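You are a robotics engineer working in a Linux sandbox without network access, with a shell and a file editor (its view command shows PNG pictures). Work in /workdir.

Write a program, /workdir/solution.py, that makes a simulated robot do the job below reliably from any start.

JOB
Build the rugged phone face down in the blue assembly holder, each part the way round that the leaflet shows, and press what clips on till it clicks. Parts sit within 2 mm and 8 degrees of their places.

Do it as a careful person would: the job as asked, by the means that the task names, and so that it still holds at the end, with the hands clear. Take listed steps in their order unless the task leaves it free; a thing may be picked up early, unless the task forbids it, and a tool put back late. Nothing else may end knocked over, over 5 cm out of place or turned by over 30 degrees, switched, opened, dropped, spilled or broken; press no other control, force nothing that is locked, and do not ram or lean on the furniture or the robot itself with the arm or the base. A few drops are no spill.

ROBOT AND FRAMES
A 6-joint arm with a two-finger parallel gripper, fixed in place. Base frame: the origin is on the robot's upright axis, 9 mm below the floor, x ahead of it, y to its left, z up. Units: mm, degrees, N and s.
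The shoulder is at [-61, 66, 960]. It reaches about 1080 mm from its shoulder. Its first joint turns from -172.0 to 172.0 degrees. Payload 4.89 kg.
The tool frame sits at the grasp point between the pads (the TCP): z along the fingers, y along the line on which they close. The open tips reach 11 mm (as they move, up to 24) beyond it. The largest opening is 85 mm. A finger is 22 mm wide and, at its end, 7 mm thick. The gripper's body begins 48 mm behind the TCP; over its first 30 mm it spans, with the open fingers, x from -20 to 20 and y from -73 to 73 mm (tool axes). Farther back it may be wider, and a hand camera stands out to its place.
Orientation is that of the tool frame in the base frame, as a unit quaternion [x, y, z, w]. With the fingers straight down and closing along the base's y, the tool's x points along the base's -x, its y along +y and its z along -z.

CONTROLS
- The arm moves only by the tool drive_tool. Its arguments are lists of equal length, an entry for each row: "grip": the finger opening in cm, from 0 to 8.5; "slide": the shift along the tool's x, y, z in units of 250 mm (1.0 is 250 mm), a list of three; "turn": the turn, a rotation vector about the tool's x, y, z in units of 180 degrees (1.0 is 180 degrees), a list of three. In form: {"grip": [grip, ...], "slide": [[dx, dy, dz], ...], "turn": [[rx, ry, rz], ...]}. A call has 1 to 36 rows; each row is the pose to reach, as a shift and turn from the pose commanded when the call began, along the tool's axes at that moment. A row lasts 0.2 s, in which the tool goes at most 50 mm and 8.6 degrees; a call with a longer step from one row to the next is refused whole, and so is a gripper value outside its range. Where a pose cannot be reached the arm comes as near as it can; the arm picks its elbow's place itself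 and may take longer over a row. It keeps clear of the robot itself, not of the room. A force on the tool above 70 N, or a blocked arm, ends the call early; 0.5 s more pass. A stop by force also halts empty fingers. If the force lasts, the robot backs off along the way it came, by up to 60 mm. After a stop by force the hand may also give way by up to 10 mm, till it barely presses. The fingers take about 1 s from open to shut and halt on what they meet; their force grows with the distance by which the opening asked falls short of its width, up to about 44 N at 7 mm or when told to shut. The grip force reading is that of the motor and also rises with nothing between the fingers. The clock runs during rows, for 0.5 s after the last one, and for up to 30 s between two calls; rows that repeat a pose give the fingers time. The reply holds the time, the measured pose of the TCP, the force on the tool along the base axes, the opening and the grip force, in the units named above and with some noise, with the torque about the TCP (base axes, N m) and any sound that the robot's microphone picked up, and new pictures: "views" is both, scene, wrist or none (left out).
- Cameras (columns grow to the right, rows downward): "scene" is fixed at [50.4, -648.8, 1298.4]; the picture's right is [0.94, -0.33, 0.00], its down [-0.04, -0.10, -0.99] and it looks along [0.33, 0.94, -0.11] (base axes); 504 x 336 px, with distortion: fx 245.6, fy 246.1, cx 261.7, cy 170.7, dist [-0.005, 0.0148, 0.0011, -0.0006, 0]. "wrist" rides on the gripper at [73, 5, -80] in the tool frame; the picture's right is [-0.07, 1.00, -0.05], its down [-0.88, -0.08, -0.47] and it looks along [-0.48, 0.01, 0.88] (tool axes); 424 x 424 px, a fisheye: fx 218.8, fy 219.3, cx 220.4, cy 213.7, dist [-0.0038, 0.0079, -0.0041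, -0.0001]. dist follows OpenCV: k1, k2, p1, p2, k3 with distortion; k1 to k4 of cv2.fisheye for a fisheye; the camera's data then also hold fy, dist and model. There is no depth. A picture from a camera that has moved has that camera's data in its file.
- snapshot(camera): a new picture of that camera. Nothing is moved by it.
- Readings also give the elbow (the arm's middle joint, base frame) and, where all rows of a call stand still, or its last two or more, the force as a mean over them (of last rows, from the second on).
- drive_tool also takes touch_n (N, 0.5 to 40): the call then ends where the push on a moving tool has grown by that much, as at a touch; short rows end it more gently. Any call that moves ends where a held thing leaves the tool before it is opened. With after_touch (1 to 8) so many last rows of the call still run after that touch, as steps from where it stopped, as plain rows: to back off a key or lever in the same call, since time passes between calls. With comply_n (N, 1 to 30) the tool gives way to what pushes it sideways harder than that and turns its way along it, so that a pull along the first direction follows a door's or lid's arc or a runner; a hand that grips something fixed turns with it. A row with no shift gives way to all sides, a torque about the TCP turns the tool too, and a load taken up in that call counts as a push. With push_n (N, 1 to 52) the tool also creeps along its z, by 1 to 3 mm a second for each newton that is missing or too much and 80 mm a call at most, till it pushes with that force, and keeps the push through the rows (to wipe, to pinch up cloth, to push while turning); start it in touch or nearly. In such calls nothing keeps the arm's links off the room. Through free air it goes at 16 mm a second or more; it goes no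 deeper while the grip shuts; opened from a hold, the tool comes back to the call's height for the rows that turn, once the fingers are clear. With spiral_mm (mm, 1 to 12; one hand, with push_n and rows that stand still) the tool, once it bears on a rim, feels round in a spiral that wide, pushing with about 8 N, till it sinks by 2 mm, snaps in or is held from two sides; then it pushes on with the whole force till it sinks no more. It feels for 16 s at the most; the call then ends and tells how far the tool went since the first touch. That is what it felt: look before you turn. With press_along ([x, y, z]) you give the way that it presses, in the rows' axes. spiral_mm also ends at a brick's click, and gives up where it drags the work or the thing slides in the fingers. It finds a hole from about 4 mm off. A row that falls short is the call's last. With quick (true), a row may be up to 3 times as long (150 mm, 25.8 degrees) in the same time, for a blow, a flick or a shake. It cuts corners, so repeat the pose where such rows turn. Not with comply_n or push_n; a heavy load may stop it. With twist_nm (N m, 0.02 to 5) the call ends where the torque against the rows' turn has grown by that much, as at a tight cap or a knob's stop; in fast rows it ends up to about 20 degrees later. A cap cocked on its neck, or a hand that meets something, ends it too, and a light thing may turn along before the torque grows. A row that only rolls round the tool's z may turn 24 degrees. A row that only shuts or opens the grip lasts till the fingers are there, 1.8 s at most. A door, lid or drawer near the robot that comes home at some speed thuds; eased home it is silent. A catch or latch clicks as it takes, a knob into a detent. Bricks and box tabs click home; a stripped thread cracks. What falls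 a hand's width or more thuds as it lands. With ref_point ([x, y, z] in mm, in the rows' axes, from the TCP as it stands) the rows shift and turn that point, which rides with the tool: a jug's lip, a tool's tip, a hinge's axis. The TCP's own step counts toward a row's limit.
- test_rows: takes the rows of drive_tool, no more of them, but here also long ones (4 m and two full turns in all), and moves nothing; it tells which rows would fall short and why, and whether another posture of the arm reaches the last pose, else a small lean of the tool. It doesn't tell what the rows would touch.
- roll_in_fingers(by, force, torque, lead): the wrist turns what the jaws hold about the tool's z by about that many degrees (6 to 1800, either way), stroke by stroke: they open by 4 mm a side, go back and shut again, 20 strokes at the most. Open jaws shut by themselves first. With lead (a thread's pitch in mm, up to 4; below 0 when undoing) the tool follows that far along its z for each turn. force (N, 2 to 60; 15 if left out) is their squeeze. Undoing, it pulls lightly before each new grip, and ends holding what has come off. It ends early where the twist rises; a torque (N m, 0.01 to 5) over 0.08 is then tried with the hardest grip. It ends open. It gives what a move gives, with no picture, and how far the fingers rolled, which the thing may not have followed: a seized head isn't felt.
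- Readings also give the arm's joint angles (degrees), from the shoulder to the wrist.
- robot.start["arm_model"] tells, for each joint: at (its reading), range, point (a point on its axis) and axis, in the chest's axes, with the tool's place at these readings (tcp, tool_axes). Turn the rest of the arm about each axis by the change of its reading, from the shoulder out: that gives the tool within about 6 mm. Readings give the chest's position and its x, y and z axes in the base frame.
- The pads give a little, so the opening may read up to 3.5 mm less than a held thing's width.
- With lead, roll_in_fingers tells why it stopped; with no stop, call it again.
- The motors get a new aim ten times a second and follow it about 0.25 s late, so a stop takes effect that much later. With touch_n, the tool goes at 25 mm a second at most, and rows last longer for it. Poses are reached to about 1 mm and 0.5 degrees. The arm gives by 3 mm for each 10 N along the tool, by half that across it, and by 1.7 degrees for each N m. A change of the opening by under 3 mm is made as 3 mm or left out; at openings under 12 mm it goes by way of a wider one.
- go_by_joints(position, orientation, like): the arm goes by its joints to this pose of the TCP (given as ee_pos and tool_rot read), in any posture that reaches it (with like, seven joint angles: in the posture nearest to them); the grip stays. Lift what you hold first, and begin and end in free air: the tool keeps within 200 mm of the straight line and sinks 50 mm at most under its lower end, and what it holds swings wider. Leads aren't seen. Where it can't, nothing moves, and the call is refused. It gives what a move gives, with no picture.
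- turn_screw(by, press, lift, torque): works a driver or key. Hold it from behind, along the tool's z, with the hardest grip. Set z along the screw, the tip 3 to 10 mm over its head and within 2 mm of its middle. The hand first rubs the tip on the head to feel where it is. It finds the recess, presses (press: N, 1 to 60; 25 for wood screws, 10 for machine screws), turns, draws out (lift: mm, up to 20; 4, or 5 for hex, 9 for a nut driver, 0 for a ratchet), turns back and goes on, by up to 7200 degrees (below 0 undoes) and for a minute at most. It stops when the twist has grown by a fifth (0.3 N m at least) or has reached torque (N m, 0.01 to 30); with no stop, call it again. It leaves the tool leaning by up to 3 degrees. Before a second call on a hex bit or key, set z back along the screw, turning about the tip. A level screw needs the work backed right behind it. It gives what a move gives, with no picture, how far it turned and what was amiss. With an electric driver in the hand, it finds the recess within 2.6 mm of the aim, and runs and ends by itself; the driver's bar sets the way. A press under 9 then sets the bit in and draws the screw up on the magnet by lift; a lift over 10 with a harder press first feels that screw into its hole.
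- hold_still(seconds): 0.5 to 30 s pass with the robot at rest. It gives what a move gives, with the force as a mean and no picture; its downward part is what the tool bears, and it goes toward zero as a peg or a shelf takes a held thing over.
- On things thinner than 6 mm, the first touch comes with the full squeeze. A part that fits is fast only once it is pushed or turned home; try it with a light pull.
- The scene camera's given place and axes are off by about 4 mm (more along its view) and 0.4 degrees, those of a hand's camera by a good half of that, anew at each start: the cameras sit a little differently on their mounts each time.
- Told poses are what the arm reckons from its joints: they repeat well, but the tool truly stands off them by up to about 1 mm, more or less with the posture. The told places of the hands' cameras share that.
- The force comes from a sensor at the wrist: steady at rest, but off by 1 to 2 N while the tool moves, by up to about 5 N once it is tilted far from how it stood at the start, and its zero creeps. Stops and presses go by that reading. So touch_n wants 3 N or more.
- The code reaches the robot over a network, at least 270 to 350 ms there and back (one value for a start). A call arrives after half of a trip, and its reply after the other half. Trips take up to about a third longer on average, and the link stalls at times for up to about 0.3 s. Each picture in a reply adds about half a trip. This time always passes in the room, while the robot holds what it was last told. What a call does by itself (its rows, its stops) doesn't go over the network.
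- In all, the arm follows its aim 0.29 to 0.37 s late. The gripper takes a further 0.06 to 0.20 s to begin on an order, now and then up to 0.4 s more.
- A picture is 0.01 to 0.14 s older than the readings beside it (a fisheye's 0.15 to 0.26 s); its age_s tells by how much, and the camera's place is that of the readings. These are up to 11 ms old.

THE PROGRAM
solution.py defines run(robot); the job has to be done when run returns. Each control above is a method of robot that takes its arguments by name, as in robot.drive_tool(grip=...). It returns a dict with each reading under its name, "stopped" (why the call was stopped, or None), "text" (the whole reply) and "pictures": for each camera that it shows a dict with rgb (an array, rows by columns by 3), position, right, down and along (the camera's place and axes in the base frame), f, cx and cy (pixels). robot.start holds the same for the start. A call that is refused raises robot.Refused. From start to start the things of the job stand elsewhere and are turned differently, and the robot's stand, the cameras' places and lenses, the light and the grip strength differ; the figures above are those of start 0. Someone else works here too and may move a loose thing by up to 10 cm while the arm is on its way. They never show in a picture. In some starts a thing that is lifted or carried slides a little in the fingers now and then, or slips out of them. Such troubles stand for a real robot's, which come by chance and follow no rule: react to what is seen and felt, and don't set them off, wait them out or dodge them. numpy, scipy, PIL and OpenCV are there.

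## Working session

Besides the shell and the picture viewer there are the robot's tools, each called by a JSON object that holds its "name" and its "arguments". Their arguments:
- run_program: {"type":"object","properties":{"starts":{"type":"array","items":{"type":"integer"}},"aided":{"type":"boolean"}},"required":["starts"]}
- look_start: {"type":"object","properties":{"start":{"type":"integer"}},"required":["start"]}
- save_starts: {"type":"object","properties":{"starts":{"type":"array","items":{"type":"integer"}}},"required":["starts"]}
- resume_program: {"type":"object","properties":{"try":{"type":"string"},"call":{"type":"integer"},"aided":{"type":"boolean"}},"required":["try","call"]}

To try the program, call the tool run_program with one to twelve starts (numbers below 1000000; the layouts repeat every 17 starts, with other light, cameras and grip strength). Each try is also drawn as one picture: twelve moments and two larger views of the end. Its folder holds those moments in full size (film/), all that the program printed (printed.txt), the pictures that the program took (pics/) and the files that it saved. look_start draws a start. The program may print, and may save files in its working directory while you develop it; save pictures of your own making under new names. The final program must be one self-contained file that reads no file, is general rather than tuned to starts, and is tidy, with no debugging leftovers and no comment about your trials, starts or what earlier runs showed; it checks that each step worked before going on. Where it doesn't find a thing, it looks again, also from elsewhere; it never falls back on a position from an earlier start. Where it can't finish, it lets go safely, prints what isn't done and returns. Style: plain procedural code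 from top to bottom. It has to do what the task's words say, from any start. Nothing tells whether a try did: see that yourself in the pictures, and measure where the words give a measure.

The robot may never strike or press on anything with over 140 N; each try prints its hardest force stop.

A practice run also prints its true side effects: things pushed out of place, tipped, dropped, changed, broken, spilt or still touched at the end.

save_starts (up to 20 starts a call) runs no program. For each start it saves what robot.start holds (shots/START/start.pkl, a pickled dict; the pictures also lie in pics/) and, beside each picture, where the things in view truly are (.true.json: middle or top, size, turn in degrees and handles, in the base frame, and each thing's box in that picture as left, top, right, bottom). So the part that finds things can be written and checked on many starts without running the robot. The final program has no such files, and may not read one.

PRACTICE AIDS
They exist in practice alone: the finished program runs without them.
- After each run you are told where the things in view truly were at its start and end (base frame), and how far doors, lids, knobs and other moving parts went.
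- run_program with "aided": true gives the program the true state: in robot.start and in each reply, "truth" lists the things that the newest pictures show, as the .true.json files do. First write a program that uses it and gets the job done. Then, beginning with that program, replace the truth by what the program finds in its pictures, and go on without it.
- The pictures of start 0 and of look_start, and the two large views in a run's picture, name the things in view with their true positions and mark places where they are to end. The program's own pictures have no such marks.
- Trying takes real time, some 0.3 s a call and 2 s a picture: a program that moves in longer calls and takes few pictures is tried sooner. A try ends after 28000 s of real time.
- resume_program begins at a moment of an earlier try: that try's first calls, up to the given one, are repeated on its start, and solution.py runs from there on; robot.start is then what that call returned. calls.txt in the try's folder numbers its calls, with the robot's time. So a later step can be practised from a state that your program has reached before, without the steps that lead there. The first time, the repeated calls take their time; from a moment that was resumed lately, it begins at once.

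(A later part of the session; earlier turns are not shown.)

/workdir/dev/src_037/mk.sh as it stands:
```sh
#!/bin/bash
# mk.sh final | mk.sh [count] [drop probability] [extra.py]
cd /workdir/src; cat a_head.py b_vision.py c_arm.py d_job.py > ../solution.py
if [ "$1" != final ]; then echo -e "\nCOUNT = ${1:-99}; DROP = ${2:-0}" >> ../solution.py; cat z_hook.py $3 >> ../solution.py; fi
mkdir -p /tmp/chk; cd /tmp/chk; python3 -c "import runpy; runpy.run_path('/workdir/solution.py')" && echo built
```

```bash
cd /workdir && cat src/a_head.py src/c_arm.py
```

```text
"""Builds the rugged phone face down in the blue assembly holder.

Things are found by drawing their shapes into the wrist camera's pictures and moving the
drawing until it matches. Lengths are in mm, angles in degrees, poses are 4 x 4 matrices.
A thing's own axes are those it has in the holder: the holder's label at -x, the phone's
top at +y, z up from its underside.
"""
from collections import namedtuple
from functools import lru_cache

import cv2
import numpy as np
from scipy.linalg import block_diag
from scipy.spatial.transform import Rotation as Rot

# ---------------------------------------------------------------- what the things look like

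COLOURS = dict(back=(112, 113, 116), black=(38, 38, 38), dark=(56, 56, 57), grey=(90, 90, 90),
               steel=(150, 150, 150), white=(200, 198, 195), amber=(160, 103, 38), orange=(165, 72, 42),
               gold=(175, 140, 78), teal=(45, 70, 72), green=(58, 92, 62), yellow=(190, 155, 42),
               copper=(150, 87, 48), red=(150, 65, 62), blue=(48, 73, 130), beige=(150, 140, 117),
               plate=(35, 75, 135), label=(130, 150, 180))
SHADES = dict(top=1.0, side=0.8, end=0.8, pocket=1.2)
BOTH = (-1, 1)
BAYS = ((-16, 56, 9.7, 9.7, .3), (0, 56, 15.7, 8.7, .3), (16, 56, 10.7, 10.7, 9), (0, 31.5, 50.7, 34.8, .3),
        (0, -14, 46.7, 52.9, .3), (-11.5, -51, 24.7, 16.8, .3), (13.5, -51, 20.7, 16.8, .3))
SOCKETS = ((-16, 8, 13.5, 13.5), (0, 8, 10.5, 10.5), (16, 3, 14.5, 22.5), (-15.5, -9, 14.4, 11.5), (0, -12, 12.4, 6.4))

# A shape is a stack of rounded blocks: colour, x, y, width, length, corner radius, from z, to z and,
# if it runs askew, its slant. A block that ends below its start is a pocket.
SHAPES = dict(
    holder=[('plate', 0, 0, 107.4, 170.9, 6.4, -10, 0)]
    + [(c, 45.1 * i, 77.2 * j, d, d, 9, 0, 0) for c, d in (('steel', 7.2), ('grey', 3.1)) for i in BOTH for j in BOTH]
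    + [('white', 33.4 * i, 42 * j, 7.6, 15.6, 1, 0, 6.3) for i in BOTH for j in BOTH]
    + [('white', 0, 70.3 * j, 23.7, 7.6, 1, 0, 6.3) for j in BOTH] + [('label', -46.1, 0, 5.4, 41, 0, 0, 0)],
    screen=[('black', 0, 0, 57.8, 132, 7.3, 0, 4), ('steel', 0, 0, 51.1, 120.1, 3, 4, 4),
            ('amber', 0, -21, 11.6, 45.4, 1.5, 4, 4), ('amber', 0, -44, 33.6, 21.5, 1.5, 4, 4),
            ('dark', 0, -46, 15.7, 5.6, 0, 4, 4)],
    frame=[('steel', 0, 0, 57.8, 132, 7.3, 0, 5)] + [('dark', *bay, 5, 3.2) for bay in BAYS],
    shell=[('orange', 0, 0, 57.8, 132, 7.3, 0, 9.8)]
    + [('black', 20 * i, 56 * j, 9.75, 9.75, 9, 9.8, 7.6) for i in BOTH for j in BOTH]
    + [('black', -7, 39.5, 36.7, 19.75, 2.8, 9.8, 7.6), ('grey', -16, 39.5, 10.5, 10.5, 9, 7.5, 7.5),
       ('grey', 0, 39.5, 7.9, 7.9, 9, 7.5, 7.5)]
    + [('dark', 0, 14.1 - 7.03 * i, 39.9, 2.4, 9, 9.8, 9.8) for i in range(9)],
    logic=[('teal', 0, 0, 50, 34, 1, 0, 1.8)] + [('gold', x, y, w + 1.8, h + 1.8, .5, 1.8, 3) for x, y, w, h in SOCKETS]
    + [('dark', *socket, .2, 3, 1.6) for socket in SOCKETS],
    battery=[('black', 0, 0, 45.8, 51.9, 1, 0, 6), ('yellow', 0, 21.5, 44.7, 7.9, .3, 6, 6),
             ('grey', 0, 10.3, 26.8, 4.3, 0, 6, 6)],
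    link=[('black', 1.55, 33.1, 11.8, 5.5, .3, 0, 5.2), ('white', -2.8, -33.7, 8.7, 4.5, .3, 2, 5.2),
          ('amber', -.55, -25.3, 8.1, 12.2, 0, 4.4, 5.2, .35), ('amber', 1.55, 5.9, 8.1, 50.3, 0, 4.4, 5.2)],
    ringer=[('black', 0, 0, 19.9, 15.9, 1.5, 0, 6.2), ('steel', 0, 0, 17, 13, 1, 6.2, 6.2)]
    + [('dark', 2.2 * i, 0, 1, 10.4, .4, 6.2, 6.2) for i in range(-3, 4)],
    port=[('green', 0, 0, 24, 16, 1, 0, 3), ('gold', 7, 4, 9.1, 5.2, .3, 3, 3.8), ('white', -3, -4.4, 7.9, 6.5, .5, 3, 5.8)],
    shield=[('copper', 0, 0, 13.9, 21.9, .6, 0, 5.2)]
    + [('dark', 3.5 * i, 7 * j, 1.2, 1.2, 9, 5.2, 5.2) for i in BOTH for j in BOTH],
    guard=[('dark', 0, 0, 35.9, 18.9, 2.9, 0, 4.3)]
    + [(c, 8 * i, 0, d, d, 9, z, 5.2) for c, d, z in (('white', 12.9, 4.3), ('black', 10.1, 5.2)) for i in BOTH],
    ear=[('black', 0, 0, 14.9, 7.9, 1.4, 0, 5.4), ('gold', 0, 0, 12.2, 5.4, 1.6, 5.4, 5.4)],
    selfie=[('red', 0, 0, 9, 9, 1, 0, 5), ('white', 0, 0, 8.2, 8.2, 9, 5, 6.2), ('dark', 0, 0, 5.8, 5.8, 9, 6.2, 6.2),
            ('white', 0, 0, 1.8, 1.8, 9, 6.2, 6.2)],
    wide=[('blue', 0, 0, 10, 10, 1, 0, 5), ('steel', 0, 0, 9.1, 9.1, 9, 5, 6.3), ('black', 0, 0, 6.6, 6.6, 9, 6.3, 6.3),
          ('white', 0, 0, 1.8, 1.8, 9, 6.3, 6.3)],
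    large=[('beige', 0, 0, 13, 13, 1, 0, 5), ('white', 0, 0, 11.8, 11.8, 9, 5, 6.3), ('black', 0, 0, 8.9, 8.9, 9, 6.3, 6.3)],
    reader=[('white', 0, 0, 13.8, 10.8, .5, 0, 5.2)]
    + [('gold', 3.4 * i, 2.1 * j, 2.4, 3.2, .2, 5.2, 5.2) for i in (-1, 0, 1) for j in BOTH],
    bumper=[('black', 0, 0, 9, 9, 9, 0, 5.6)],
    motor=[('steel', 0, 0, 9.9, 9.9, 9, 0, 5.4), ('yellow', 0, 0, 6.6, 6.6, 9, 5.4, 5.4)])

LARGE = ('screen', 'frame', 'shell', 'logic', 'battery', 'link')  # these lie on the parts board, the others on the module board

# In how many turns a part looks and fits the same.
ROUND = 72
SYMMETRY = dict(ear=2, ringer=2, reader=2, shield=2, guard=2, selfie=4, wide=4, large=4, motor=ROUND, bumper=ROUND)


def add_faces(name):
    """A small part that has fallen may lie on its side, top or end. Enters these as plain blocks; gives their names."""
    colour, _, _, w, h, r, _, body = SHAPES[name][0]
    top = max(block[7] for block in SHAPES[name])
    faces = {name + ' on its side': (w, (body + top) / 2, .3, 0, h, 2)}
    if len(SHAPES[name]) > 1:
        faces[name + ' on its top'] = (w, h, r, 0, top, SYMMETRY.get(name, 2))
    if h < w < 16:
        faces[name + ' on its end'] = (h, top, .3, 0, w, 2)
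    for face, (*block, symmetry) in faces.items():
        SHAPES[face], SYMMETRY[face] = [(colour, 0, 0, *block)], symmetry
    return list(faces)


def large(face):
    return face.split()[0] in LARGE


FACES = {name: [name] + ([] if large(name) else add_faces(name)) for name in list(SHAPES)[1:]}
FACES['link'].append('link upside down')
SHAPES['link upside down'] = [(colour, x, -y, w, h, r, 5.2 - z1, 5.2 - z0, *np.negative(slant))
                              for colour, x, y, w, h, r, z0, z1, *slant in SHAPES['link']]

# ---------------------------------------------------------------- the leaflet's steps

# on, at: what the part goes on, and where.      side: where the camera stands out, as a turn from the part's x.
# hold: where the fingers' middle goes, so that they clear the part's neighbours.
# width, edge, depth: the part between the fingers, the height of its edge, and how far the tips go below that.
# clips: whether it is pressed till it clicks.   feel: where it is pressed or felt, if not where it is held.
Step = namedtuple('Step', 'name on at side hold width edge depth clips feel', defaults=[()])
STEPS = [Step('screen', 'holder', (0, 0, 0), -90, (0, 0), 58, 4, 3.9, False),
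         Step('frame', 'holder', (0, 0, 4), -90, (0, 0), 58, 5.2, 4.6, True, [(0, 6, 5)]),
         Step('ear', 'frame', (0, 56, 3.2), 0, (-3, 0), 8, 5.4, 3.6, False),
         Step('selfie', 'frame', (-16, 56, 3.2), 0, (-5.5, 0), 9, 5.6, 3.8, False),
         Step('motor', 'frame', (16, 56, 3.2), 180, (5.5, 0), 10, 5.4, 3.8, False),
         Step('port', 'frame', (-11.5, -51, 3.2), 0, (0, 0), 16, 3, 3.2, False, [(-3, -3, 5.8), (14, 5, 3.7)]),
         Step('ringer', 'frame', (13.5, -51, 3.2), 180, (1.5, 0), 16, 6.2, 4, False),
         Step('logic', 'frame', (0, 31.5, 3.2), -90, (0, 0), 50, 1.8, 3.3, False, [(-14, -9, 3), (14, 7, 3)]),
         Step('large', 'logic', (-16, 8, 1.6), -90, (0, -4), 13, 5.6, 3.8, True),
         Step('wide', 'logic', (0, 8, 1.6), 180, (5, 0), 10, 5.6, 3.8, True),
         Step('reader', 'logic', (-15.5, -9, 1.6), -90, (0, -5), 14, 5.2, 3.5, True),
         Step('shield', 'logic', (16, 3, 1.6), -90, (0, -12), 14, 5.2, 3.5, True, [(0, 0, 5.2)]),
         Step('battery', 'frame', (0, -14, 3.2), -90, (0, 0), 46, 6, 3.8, False, [(-12, -17, 6), (12, 17, 6)]),
         Step('link', 'logic', (-1.55, -45.1, 1.6), -90, (1.55, 31), 12, 5.2, 3.6, True, [(1.55, 25.7, 5.2), (-2.8, -38, 5.2)]),
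         Step('shell', 'frame', (0, 0, 5.2), -90, (0, 0), 58, 9.8, 6.5, True),
         Step('guard', 'shell', (-7, 39.5, 7.6), 0, (0, 0), 19, 5.2, 3.8, True)]
STEPS += [Step('bumper', 'shell', (20 * i, 56 * j, 7.6), -90, (0, 3 + 3 * j), 9, 5.6, 3.9, True) for j in BOTH for i in BOTH]
DROPS = dict(wide=2.5)  # let go so far above the seat, as the fingers would brush its neighbours lower down
PRESS_LEANS = dict(link=6)  # press with the fingers leaned so far, as they would bear on its neighbours too

# ---------------------------------------------------------------- the arm

DOWN = pose(R=np.diag([1.0, -1.0, -1.0]))
SPREAD = 0.11  # how far the hand gives outward for each newton that it presses down


def note(reply):
    ARM['at'] = pose(reply['ee_pos'], R=Rot.from_quat(reply['tool_rot']).as_matrix())
    ARM['gap'], ARM['push'] = reply['finger_gap'], reply['wrist_force'][2]
    ARM['clicked'] = ARM.get('clicked') or any(sound in str(reply.get('heard')) for sound in ('snap', 'click'))
    return reply


def begin(robot):
    note(robot.start)
    ARM.update(robot=robot, aim=ARM['at'], grip=min(85.0, ARM['gap']), chest=np.array(robot.start['chest position']))


def posture(T):
    """How far the arm stretches for this pose of the tool, and the angle of its last joint."""
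    wrist = T[:3, 3] - 242 * T[:3, 2] - ARM['chest'] - (60, 0, 0)
    swing = np.arctan2(wrist[1], wrist[0]) - np.arcsin(min(1, 134 / np.hypot(*wrist[:2])))
    across = np.array([-np.sin(swing), np.cos(swing), 0])
    link = np.cross(T[:3, 2], across)
    link /= np.linalg.norm(link)
    return np.linalg.norm(wrist - 134 * across - 100 * link), np.degrees(np.arctan2(T[:3, 1] @ link, T[:3, 1] @ across))


def reachable(*poses):
    return all(stretch < 806 and abs(roll) < 171 for stretch, roll in map(posture, poses))


def within_reach(T):
    while posture(T)[0] > 800:
        T = shifted(T, -0.01 * T[:3, 3] * (1, 1, 0))
    return T


def fingers_at(point, side, gap, lean=0):
    """The tool's pose with the fingers' lowest edge at the point; a lean above 0 lifts the camera."""
    a = np.radians(lean)
    tips = pose((-11 * np.clip(lean / 25, -1, 1), 0, tip_reach(gap)))
    return pose(point, side) @ pose((0, 0, (11 - abs(tips[0, 3])) * abs(np.sin(a)))) @ DOWN @ twist([0, 0, 0, 0, a, 0]) @ inv(tips)


def line(A, B, stride):
    """Rows from A to B, turning the way that keeps the last joint within its range."""
    turn = Rot.from_matrix(A[:3, :3].T @ B[:3, :3])
    roll = 2 * np.arctan2(*turn.as_quat()[2:])
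    lean = (turn * Rot.from_rotvec([0, 0, -roll])).as_rotvec()
    roll += 2 * np.pi * np.round((np.radians(posture(B)[1] - posture(A)[1]) - roll) / (2 * np.pi))
    way = (B - A)[:3, 3]
    n = int(np.ceil(max(np.linalg.norm(way) / stride, np.degrees(np.hypot(roll, np.linalg.norm(lean))) / 8.2, 0.5)))
    return [pose(A[:3, 3] + f * way, R=A[:3, :3] @ (Rot.from_rotvec(f * lean) * Rot.from_rotvec([0, 0, f * roll])).as_matrix())
            for f in np.arange(1, n + 1) / n]


def drive(rows, **options):
    """Runs the rows and keeps track of the commanded pose. Tells whether they ran to their end."""
    for k in range(0, len(rows), 36):
        A, B = ARM['aim'], rows[k:k + 36][-1]
        steps = [inv(A) @ T for T in rows[k:k + 36]]
        reply = note(ARM['robot'].drive_tool(
            grip=[ARM['grip'] / 10] * len(steps), slide=[(D[:3, 3] / 250).tolist() for D in steps],
            turn=[(Rot.from_matrix(D[:3, :3]).as_rotvec() / np.pi).tolist() for D in steps], **options))
        off, askew = (ARM['at'] - B)[:3, 3], Rot.from_matrix(ARM['at'][:3, :3] @ B[:3, :3].T).as_rotvec()
        if 'measured one' in reply['text']:
            ARM['aim'] = ARM['at']
        elif options:
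            way = A[:3, 2] if 'push_n' in options else (B - A)[:3, 3]
            ARM['aim'] = shifted(B, way * (way @ off) / (way @ way + 1e-9))
        else:
            trust = 0.2 * (max(np.linalg.norm(D[:3, 3]) for D in steps) > 2.5)
            ARM['aim'] = pose(B[:3, 3] + off * np.where(abs(off) > 1, trust > 0, trust),
                              R=Rot.from_rotvec(askew * np.where(abs(askew) > 0.011, trust > 0, trust / 2)).as_matrix() @ B[:3, :3])
        if reply['stopped']:
            return False
    return True


def go(*poses, grip=None, stride=45, rest=0, **options):
    """Moves through the poses by at most stride mm a row, then stays for so many rows."""
    if grip is not None:
        ARM['grip'] = float(np.clip(grip, 0, 85))
    path = [ARM['aim'], *poses]
    return drive([row for A, B in zip(path, poses) for row in line(A, B, stride)] + path[-1:] * rest, **options)


def travel(T, clearance=32, **options):
    """Goes to the pose with the fingertips at least so high over the holder's plate on the way."""
    z = KIT['holder'][2, 3] + tip_reach(0) + clearance
    over = [at_height(U, z) for U in (ARM['aim'], T) if U[2, 3] < z - 1]
    return go(*[U for U in over for _ in range(2)], T, **options)


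def settle(T, tolerance, unloaded):
    """The arm stops up to half a millimetre off, differently each time: comes in anew until it stands well.

    Gives up when the upward force has grown from its unloaded reading, as then something is in the way.
    """
    for k in range(10):
        if (abs(T - ARM['at'])[:3, 3] <= np.multiply(tolerance, 1 + k / 8)).all() or ARM['push'] > unloaded + 3:
            break
        swerve = 1.8 * (tolerance[0] < 0.5)
        if not go(shifted(T, (swerve * np.cos(2.4 * k), swerve * np.sin(2.4 * k), 4)), T, stride=3):
            break


def look():
    view = make_view(ARM['robot'].snapshot(camera='wrist')['pictures']['wrist'], ARM['gap'])
    if len(CAMERA['mounts']) < 12:
        CAMERA['mounts'].append(inv(ARM['at']) @ view['told'])
        mounts = np.array(CAMERA['mounts'])
        CAMERA['mount'] = pose(mounts[:, :3, 3].mean(0), R=Rot.from_matrix(mounts[:, :3, :3]).mean().as_matrix())
    return view


def look_down(point):
    """A picture from a camera at the point, or as near to it as the arm reaches."""
    T = within_reach(pose(np.add(point, (0, -73, -80)), 90) @ DOWN)
    go(at_height(ARM['aim'], max(ARM['aim'][2, 3], T[2, 3] - 30)), T, grip=85, rest=1)
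    return look()


def bear_down(force):
    """Presses with the force. Under load the arm spreads outward, so the hand is drawn in by as much."""
    outward = ARM['aim'][:3, 3] * (1, 1, 0) / np.hypot(*ARM['aim'][:2, 3])
    return go(shifted(ARM['aim'], SPREAD * (ARM['push'] - force) * outward), stride=0.55, rest=8, push_n=force)


def touch(T, above=4, below=6):
    """Lowers the shut fingers lightly onto what lies near the pose; gives how far above the pose they stop."""
    go(raised(T, above), stride=8)
    go(raised(T, -below), stride=1, touch_n=3)
    return (ARM['at'] - T)[2, 3]
```

```bash
cd /workdir && cat src/b_vision.py; cat dev/dr.sh dev/chk.py; src/mk.sh
```

```text
# ---------------------------------------------------------------- state

CAMERA = dict(fix=np.eye(4), mounts=[])  # the wrist camera's told place on the hand, and its correction
ARM = {}                                 # the robot, its last readings and the pose last commanded
KIT = dict(scale=1.0, built=[], levels={}, surveys={}, route=[])  # its size against SHAPES, and what is known of its parts

# ---------------------------------------------------------------- geometry


def pose(p=(0, 0, 0), yaw=0.0, R=None):
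    T = np.eye(4)
    T[:3, 3] = p
    T[:3, :3] = Rot.from_euler('z', yaw, degrees=True).as_matrix() if R is None else R
    return T


def twist(d):
    return pose(d[:3], R=Rot.from_rotvec(d[3:6]).as_matrix())


def inv(T):
    return np.linalg.inv(T)


def apply(T, points):
    return np.asarray(points, float) @ T[:3, :3].T + T[:3, 3]


def shifted(T, d):
    return pose(d) @ T


def raised(T, h):
    return shifted(T, (0, 0, h))


def at_height(T, z):
    return raised(T, z - T[2, 3])


def yaw_of(T):
    return np.degrees(np.arctan2(T[1, 0] - T[0, 1], T[0, 0] + T[1, 1]))


def apart(A, B):
    return np.linalg.norm((A - B)[:2, 3])


def first(entry):
    return entry[0]


def second(entry):
    return entry[1]


def sized(*lengths):
    return KIT['scale'] * np.array(lengths, float).squeeze()


def height(name):
    return sized(max(block[7] for block in SHAPES[name]))


def tip_reach(gap):
    """How far the fingertips reach beyond the TCP at this opening."""
    return np.interp(gap, (0, 10, 20, 30, 40, 50, 60, 70, 78, 85),
                     (24.1, 24.4, 24.35, 23.8, 22.8, 21.2, 19.1, 16.4, 13.7, 11.0))

# ---------------------------------------------------------------- the wrist camera


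def make_view(picture, gap):
    axes = np.stack([picture['right'], picture['down'], picture['along']], 1)
    return dict(told=pose(picture['position'], R=Rot.from_matrix(axes).as_matrix()), gap=gap,
                rgb=picture['rgb'].astype(np.float32) / np.float32(CAMERA.get('cast', 1)), k=picture['dist'],
                f=np.array([picture['f'], picture['fy']]), c=np.array([picture['cx'], picture['cy']]))


def eye(view):
    return view['told'] @ CAMERA['fix']


def hand(view):
    return view['told'] @ inv(CAMERA['mount'])


def bend(view, angle):
    return np.polyval([*view['k'][::-1], 1], angle * angle)


def pixels(view, points):
    """Where points given in the camera's axes lie in the picture."""
    r = np.hypot(points[..., 0], points[..., 1]) + 1e-9
    angle = np.arctan2(r, points[..., 2])
    return view['c'] + view['f'] * points[..., :2] * (angle * bend(view, angle) / r)[..., None]


def rays(view, uv):
    q = (uv - view['c']) / view['f']
    angle = r = np.linalg.norm(q, axis=-1) + 1e-9
    for _ in range(4):
        angle = r / bend(view, angle)
    return np.concatenate([q * (np.sin(angle) / r)[..., None], np.cos(angle)[..., None]], -1)


def clear_pixels(view):
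    """The pixels that show neither the gripper nor the lens's rim."""
    if 'clear' not in view:
        n = len(view['rgb'])
        view['clear'] = cv2.circle(np.zeros((n, n), np.uint8), (n // 2, n // 2), int(0.51 * n), 1, -1)
        to_eye = inv(CAMERA['mount'] @ CAMERA['fix'])
        g, tip = view['gap'] / 2, tip_reach(view['gap'])
        links = ((12, [(g - 0.4, tip + 0.8), (g + 9, tip + 0.8), (g + 9, tip - 38), (g - 0.4, tip - 38)]),
                 (15, [(g + 1, tip - 33), (g + 26, tip - 33), (g + 26, tip - 60), (g + 1, tip - 60)]),
                 (20, [(g - 1, tip - 45), (g + 34, tip - 45), (g + 56, -70), (g / 3, -70)]),
                 (22, [(0, -54), (80, -54), (80, -85), (0, -85)]))
        for side in BOTH:
            for x, profile in links:
                corners = [(a, side * y, z) for a in (-x, x) for p, q in zip(profile, profile[1:] + profile[:1])
                           for y, z in np.linspace(p, q, 4)]
                uv = np.round(16 * pixels(view, apply(to_eye, corners))).astype(np.int32)
                cv2.fillConvexPoly(view['clear'], cv2.convexHull(uv), 0, shift=4)
    return view['clear']

# ---------------------------------------------------------------- drawing shapes


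def blur(image, sigma):
    return cv2.GaussianBlur(image, (0, 0), sigma).reshape(image.shape)


@lru_cache(maxsize=None)
def outline(x, y, w, h, r, slant=0.0):
    r = max(0.01, min(r, w / 2, h / 2))
    corners = []
    for k, (sx, sy) in enumerate(((1, 1), (-1, 1), (-1, -1), (1, -1))):
        a = (k + np.linspace(0, 1, 7 if r > 1.2 else 3)) * np.pi / 2
        corners += list(np.stack([sx * (w / 2 - r) + r * np.cos(a), sy * (h / 2 - r) + r * np.sin(a)], 1))
    xy = np.concatenate([np.linspace(a, b, int(np.ceil(np.linalg.norm(b - a) / 6 - 1e-6)), endpoint=False)
                         for a, b in zip(corners, corners[1:] + corners[:1])])
    xy[:, 0] += slant * xy[:, 1]
    return xy + (x, y)


def lifted(xy, z):
    return np.column_stack([xy, np.full(len(xy), z)])


def edge_points(shape):
    return KIT['scale'] * np.concatenate([lifted(outline(*b[1:6], *b[8:]), z) for b in shape for z in b[6:8]])


def paint(canvas, project, shape, camera, faces, owner):
    """Fills each face of the shape with its number in faces, as seen from the point camera."""
    def corners(xy, z):
        return np.round(16 * np.clip(project(KIT['scale'] * lifted(xy, z)), -2e4, 2e4)).astype(np.int32)

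    def fill(polygons, colour, face):
        if len(polygons):
            cv2.fillPoly(canvas, polygons, faces.setdefault((owner, colour, face), len(faces)), shift=4)

    camera = np.divide(camera, KIT['scale'])
    for colour, x, y, w, h, r, z0, z1, *slant in shape:
        xy = outline(x, y, w, h, r, *slant)
        if z1 < z0:
            r = min(r, w / 2, h / 2)
            floor = xy + (camera[:2] - xy) * (z0 - z1) / (camera[2] - z1) - (x, y)
            core = np.clip(floor, (r - w / 2, r - h / 2), (w / 2 - r, h / 2 - r))
            floor = core + (floor - core) * np.minimum(1, r / (np.linalg.norm(floor - core, axis=1)[:, None] + 1e-9))
            fill([corners(xy, z0)], colour, 'pocket')
            fill([corners(floor + (x, y), z0)], colour, 'top')
            continue
        top = corners(xy, z1)
        if z1 > z0:
            foot, edge = corners(xy, z0), np.roll(xy, -1, 0) - xy
            facing = edge[:, 1] * (camera[0] - xy[:, 0]) > edge[:, 0] * (camera[1] - xy[:, 1])
            crosswise = abs(edge[:, 0]) > abs(edge[:, 1])
            walls = np.stack([top, np.roll(top, -1, 0), np.roll(foot, -1, 0), foot], 1)
            fill(walls[facing & crosswise], colour, 'end')
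            fill(walls[facing & ~crosswise], colour, 'side')
        fill([top], colour, 'top')


def draw(things, size, softness):
    """The share of each pixel that each face covers, the faces, and their usual colours."""
    w, h = size
    fine = 8 if w * h < 9000 else 4
    canvas = np.zeros((h * fine, w * fine), np.uint8)
    faces = {(None, 'back', 'top'): 0}
    for owner, (shape, project, camera) in enumerate(things):
        paint(canvas, lambda points: (project(points) + 0.5) * fine - 0.5, shape, camera, faces, owner)
    cell = (np.arange(h * fine) // fine * w)[:, None] + np.arange(w * fine) // fine
    shares = np.bincount((cell * len(faces) + canvas).ravel(), minlength=w * h * len(faces)) / fine ** 2
    usual = np.float32([np.multiply(COLOURS[colour], SHADES[face]) for _, colour, face in faces])
    return blur(np.float32(shares).reshape(h, w, -1), softness), list(faces), usual

# ---------------------------------------------------------------- finding a shape in a picture

HUES = np.float32([[0.58, 0.71, 0.41], [0.58, -0.71, 0.41], [0.58, 0, -0.82]])  # to brightness, redness, yellowness
GRAIN = np.float32([40, 5, 5])  # the variance in each of these that means nothing
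UNSEEN = -1.0
DIMMEST = 0.4  # the share of the light that is left in the deepest shadow
SMALL = 16  # how far a small part reaches from its middle, at most


def plan_view(view, around, n, cell, softness):
    """The level of the pose around as a map of n cells each way: its colours, what is in sight, and its points."""
    x, y = np.meshgrid(*[np.arange(-n, n + 1) * cell] * 2)
    points = np.dstack([x, y, 0 * x]) + around[:3, 3]
    uv = np.float32(pixels(view, apply(inv(eye(view)), points)))
    seen = np.float32(cv2.remap(clear_pixels(view), uv, None, cv2.INTER_NEAREST))
    return cv2.remap(blur(view['rgb'], softness), uv, None, cv2.INTER_LINEAR) * seen[..., None], seen, points


def spot_holder(view, around):
    """The pose of a blue rectangle of about the holder's size at the level of the pose around, or None."""
    image, _, points = plan_view(view, around, 150, 2, 1)
    for blueness in (1.6, 1.3, 2.0):
        blue = np.uint8(image[..., 2] > blueness * image[..., 0] + 5)
        for patch in cv2.findContours(blue, cv2.RETR_EXTERNAL, cv2.CHAIN_APPROX_NONE)[0]:
            (u, v), (w, h), angle = cv2.minAreaRect(patch)
            share = 2 * np.sort((w, h)) / SHAPES['holder'][0][3:5]
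            if 0.7 < share.min() and share.max() < 1.3 and cv2.contourArea(patch) > 0.7 * w * h:
                return pose(points[0, 0] + (2 * u, 2 * v, 0), angle + 90 * (w > h))
    return None


@lru_cache(maxsize=None)
def extent(name):
    return max(np.linalg.norm(outline(*b[1:6]), axis=1).max() for b in SHAPES[name])


def edge_directions(image):
    """The direction of the edge at each pixel, as a vector at twice its angle; sharp edges all count alike."""
    slope = cv2.Sobel(image, -1, 1, 0, scale=1 / 8) + 1j * cv2.Sobel(image, -1, 0, 1, scale=1 / 8)
    field = (slope * slope).sum(-1)
    field /= abs(field) + 2 * GRAIN[0]
    return np.dstack([field.real, field.imag])


def likeness(image, edges, seen, name, yaw, cell, softness):
    """How well the part, seen from above, would explain the map at each place (1 at best).

    Small parts are judged by brightness and hue; large ones, which mirror the lamps, by edges and hue.
    """
    half, turn = int(extent(name) / cell) + 6, pose(yaw=yaw)
    things = [(SHAPES[name], lambda p: apply(turn, p)[:, :2] / cell + half, (0, 0, 1e5))]
    shares, _, usual = draw(things, (2 * half + 1,) * 2, softness)
    region = cv2.dilate(np.float32(shares.max(-1) < 0.8), cv2.getStructuringElement(cv2.MORPH_ELLIPSE, (9, 9)))
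    area, norm = region.sum(), np.linalg.norm(shares[..., 0] * region)
    back, front = shares[..., 0] * region / norm, shares[..., 1:] @ usual[1:] @ HUES * region[..., None]

    def total(a, kernel):
        return cv2.matchTemplate(np.float32(a), np.float32(kernel), cv2.TM_CCORR)

    def unexplained(channels):
        """The share of the pattern that is left with the best background and the best strength of the part."""
        match, weight, misfit, spread, least = 0, 1, 0, 0, 0.6
        for c in channels:
            shown, shared = image[..., c], (front[..., c] * back).sum()
            power, ground = total(shown * shown, region) + area * GRAIN[c], total(shown, back)
            match += total(shown, front[..., c] - back * shared)
            weight += ((front[..., c] - back * shared) ** 2).sum()
            misfit += power - ground ** 2
            spread += power - total(shown, region) ** 2 / area
            if c == 0:
                least *= np.maximum(DIMMEST, (ground - shared) / norm / (COLOURS['back'] @ HUES)[0])
        gain = np.clip(match / weight, least, 1.8)
        return (misfit - gain * (2 * match - gain * weight)) / spread

    if extent(name) < SMALL:
        left, needed = unexplained([0]) * unexplained([1, 2]), 0.98
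    else:
        drawn = edge_directions(shares @ usual)
        match = sum(total(edges[..., c], drawn[..., c]) for c in (0, 1))
        strength = np.sqrt((total((edges * edges).sum(-1), region) + 0.02 * area) * (drawn * drawn).sum())
        left, needed = (1 - match / strength) * np.maximum(0.9, unexplained([1, 2])), 0.75
    return np.pad(np.where(total(seen, region) > needed * area, np.maximum(1 - left, -0.9), UNSEEN), half)


def spot(view, name, places, radius, count=1):
    """For each place, the likeliest poses of the part lying level within the radius, as (likeness, pose)."""
    grain = (eye(view)[2, 3] - places[0][2, 3]) / view['f'][0]
    cell, top, symmetry = max(grain, min(2.5, extent(name) / 20)), height(name), SYMMETRY.get(name, 1)
    yaws = np.linspace(0, 360 / symmetry, int(np.ceil(2.6 * extent(name) / cell / symmetry)), endpoint=False)
    rim = int(extent(name) / cell) + 6
    maps = [plan_view(view, raised(P, top), int(radius / cell) + rim, cell, 0.8 * cell / grain) for P in places]
    image, seen, _ = map(np.concatenate, zip(*maps))
    edges = edge_directions(image) * cv2.erode(seen, np.ones((3, 3)))[..., None]
    image, softness = image @ HUES, np.hypot(0.8, 0.7 * grain / cell)
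    scores = np.array([likeness(image, edges, seen, name, yaw, cell, softness) for yaw in yaws])
    found = []
    for (_, _, points), score in zip(maps, np.split(scores, len(maps), 1)):
        score, points = score[:, rim:-rim, rim:-rim], points[rim:-rim, rim:-rim] - (0, 0, top)
        best = score.max(0)
        peaks = np.argwhere(best == cv2.dilate(best, np.ones((rim, rim))))
        peaks = peaks[np.argsort(-best[tuple(peaks.T)])[:count]]
        found += [(best[i, j], pose(points[i, j], yaws[score[:, i, j].argmax()])) for i, j in peaks]
    return found

# ---------------------------------------------------------------- fitting a shape to pictures

SLIDE, SINK, TILT, TURN, SCALE, MOUNT = (0, 1), (2,), (3, 4), (5,), (6,), (7, 8, 9, 10, 11, 12)


def window(view, shape, T):
    """The corner of a box round the thing in the picture, and which of the box's pixels count."""
    uv = pixels(view, apply(inv(eye(view)) @ T, edge_points(shape)))
    low, high = np.clip([np.floor(uv.min(0)) - 7, np.ceil(uv.max(0)) + 8], 0, len(view['rgb'])).astype(int)
    if (high - low).min() < 8:
        return low, np.zeros((1, 1))
    mask = np.zeros((high - low)[::-1], np.uint8)
    cv2.fillConvexPoly(mask, cv2.convexHull(np.round(uv - low).astype(np.int32)), 1)
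    mask = cv2.dilate(mask, cv2.getStructuringElement(cv2.MORPH_ELLIPSE, (9, 9)))
    return low, np.float32(mask * clear_pixels(view)[low[1]:high[1], low[0]:high[0]])


def detail(image, mask):
    """The edges within the mask, without the slow changes that light and shadow bring."""
    m = mask[..., None]
    return (blur(image * m, 0.6) / (blur(m, 0.6) + 1e-6) - blur(image * m, 3.0) / (blur(m, 3.0) + 1e-6))[mask > 0]


def tint(shares, usual, image, mask):
    """Colours the drawn faces like the image: gives the colours and each pixel's contrast, misfit and weight."""
    on = mask > 0
    drawn, shown = detail(shares, mask), detail(image, mask)
    usual = usual * image[on].mean(0) / (shares[on] @ usual).mean(0)
    weight, contrast = np.ones((2, len(shown), 1), np.float32)
    sums = np.zeros(mask.shape + (2,), np.float32)
    for _ in range(3):
        A = drawn * contrast
        colours = usual + np.linalg.solve((A * weight).T @ A + 0.05 * np.eye(len(usual)), (A * weight).T @ (shown - A @ usual))
        model = drawn @ colours
        sums[on] = np.stack([(model * shown).sum(1), (model * model).sum(1)], 1)
        local = blur(sums, 7)[on] + 0.15 * sums[on][:, 1].mean() + 1e-6
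        contrast = np.clip(local[:, :1] / local[:, 1:], 0.4, 1.8)
        misfit = shown - contrast * model
        error = (misfit * misfit).sum(1, keepdims=True)
        noise = 6 * np.median(error) + 0.15 * (shown * shown).sum(1).mean() + 1e-6
        weight = 1 / (1 + error / noise)
    return np.float32(colours), contrast, misfit, weight / noise, 1 - error.sum() / ((shown * shown).sum() + 1e-6)


def compare(view, things, which, softness):
    """Normal equations for one thing's shift, turn and scale and the camera's shift and turn; and the fit's quality."""
    shape, T = things[which]
    low, mask = window(view, shape, T)
    if mask.sum() < 40:
        return np.zeros((13, 13)), np.zeros(13), 0.0
    (h, w), on, to_eye = mask.shape, mask > 0, inv(eye(view))
    image = (blur(view['rgb'], softness) if softness else view['rgb'])[low[1]:low[1] + h, low[0]:low[0] + w]
    shares, faces, usual = draw([(s, lambda p, C=to_eye @ U: pixels(view, apply(C, p)) - low, inv(to_eye @ U)[:3, 3])
                                 for s, U in things], (w, h), np.hypot(softness, 0.7))
    colours, contrast, misfit, weight, quality = tint(shares, usual, image, mask)
    own = shares[on] @ np.float32([owner == which for owner, _, _ in faces]) > 0.01
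    to_thing = inv(to_eye @ T)
    sight = rays(view, np.stack(np.meshgrid(np.arange(w), np.arange(h)), -1) + low)
    drop = sized(max(block[7] for block in shape)) - 1 - to_thing[2, 3]
    points = sight * np.clip(drop / np.minimum(sight @ to_thing[2, :3], -1e-3), 20, 900)[..., None]
    uv = pixels(view, points)
    flow = np.stack([(pixels(view, points + 0.01 * e) - uv) / 0.01 for e in np.eye(3)], -1)
    down, right = np.gradient(shares @ colours, axis=(0, 1))
    change = -(right[..., None] * flow[..., None, 0, :] + down[..., None] * flow[..., None, 1, :])
    change = detail(np.float32(change).reshape(h, w, 9), mask).reshape(-1, 3, 3) * contrast[..., None]
    P = points[on][:, None]
    Q, moved = apply(to_thing, P), change @ to_thing[:3, :3].T
    J = np.concatenate([moved, np.cross(Q, moved), (moved * Q).sum(-1, keepdims=True), -change, -np.cross(P, change)], -1)
    weighted = (J * (weight * own[:, None])[..., None]).reshape(-1, 13).T
    return weighted @ J.reshape(-1, 13), weighted @ misfit.ravel(), quality


def fit(views, shape, T, free, under=(), over=(), softnesses=(1.5, 0)):
    """Moves the shape, between the things under and over it, until it matches the views."""
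    free = list(free)
    for softness in softnesses:
        for _ in range(12):
            things = [*under, (shape, T), *over]
            H, g, quality = map(sum, zip(*[compare(view, things, len(under), softness) for view in views]))
            step = np.zeros(13)
            step[free] = np.linalg.solve(H[np.ix_(free, free)] + 1e-3 * np.eye(len(free)), g[free])
            size = abs(step * (1, 1, 1, 20, 20, 20, 50, 1, 1, 1, 100, 100, 100)).max()
            step /= max(1, size / 5)
            T = T @ twist(step[:6])
            KIT['scale'] *= 1 + step[6]
            CAMERA['fix'] = CAMERA['fix'] @ twist(step[7:])
            if size < 0.02 + 0.04 * softness:
                break
    return T, quality / len(views)
#!/bin/bash
# drop / anomaly report
/workdir/dev/sh.sh "$1" '^# fit|cands|spot|picked|plan|placed|touch|click[0-9N]' '==|SLID|LOST|PICKFAIL|NOCLICK|NOTFLAT|!!|TRACK|NOTFOUND|GAVEUP|CRASH|REJECT' | sed -E 's/ wall [0-9]+ cpu [0-9]+//; s/ \(the readings.*stop\)//; s/force on the tool passed its limit at//; s/ l0//g; s/STATE //; s/ place.carry.travel left the tool; @[0-9]+ LOST/ drop/; s/ put_aside.carry.travel left the tool/ dropA/; s/rescue /R/g; s/ at / /g; s/; sz ([tse])0?/ \1/g; s/sz U0?/U/g' | grep -v '^END$' | cut -c1-${2:-600}
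from new import *
# last true pose of each part in the holder's axes, against its seat
for d in sorted(glob.glob('/workdir/runs/'+sys.argv[1])):
    run=d.split('/')[-1]; last={}
    for n in pics(run):
        p=vis.load('%s/p%04d.pkl'%(d,n))
        for t in p['truth'] or []: last[t['name']]=(t,p['KIT']['built'])
    pic(run,n); out=[]
    for i,s in enumerate(STEPS[:16]):
        t,k=[v for key,v in last.items() if NAMES[s.name] in key][0]
        if k<=i: out.append('%s ?'%s.name); continue
        off=apply(inv(seat(s)),t['centre'])-(0,0,height(s.name)/2); dy=(t['yaw']-yaw_of(seat(s))+45)%360-45
        out.append('%s%s%s%s'%(s.name[:4],'' if abs(off).max()<1.3 else np.round(off,1),'' if abs(dy)<3 or s.name=='motor' else ' y%.0f'%dy,' t%d'%t['tilt'] if t['tilt']>1 else ''))
    print(run,'; '.join(out))
built
```

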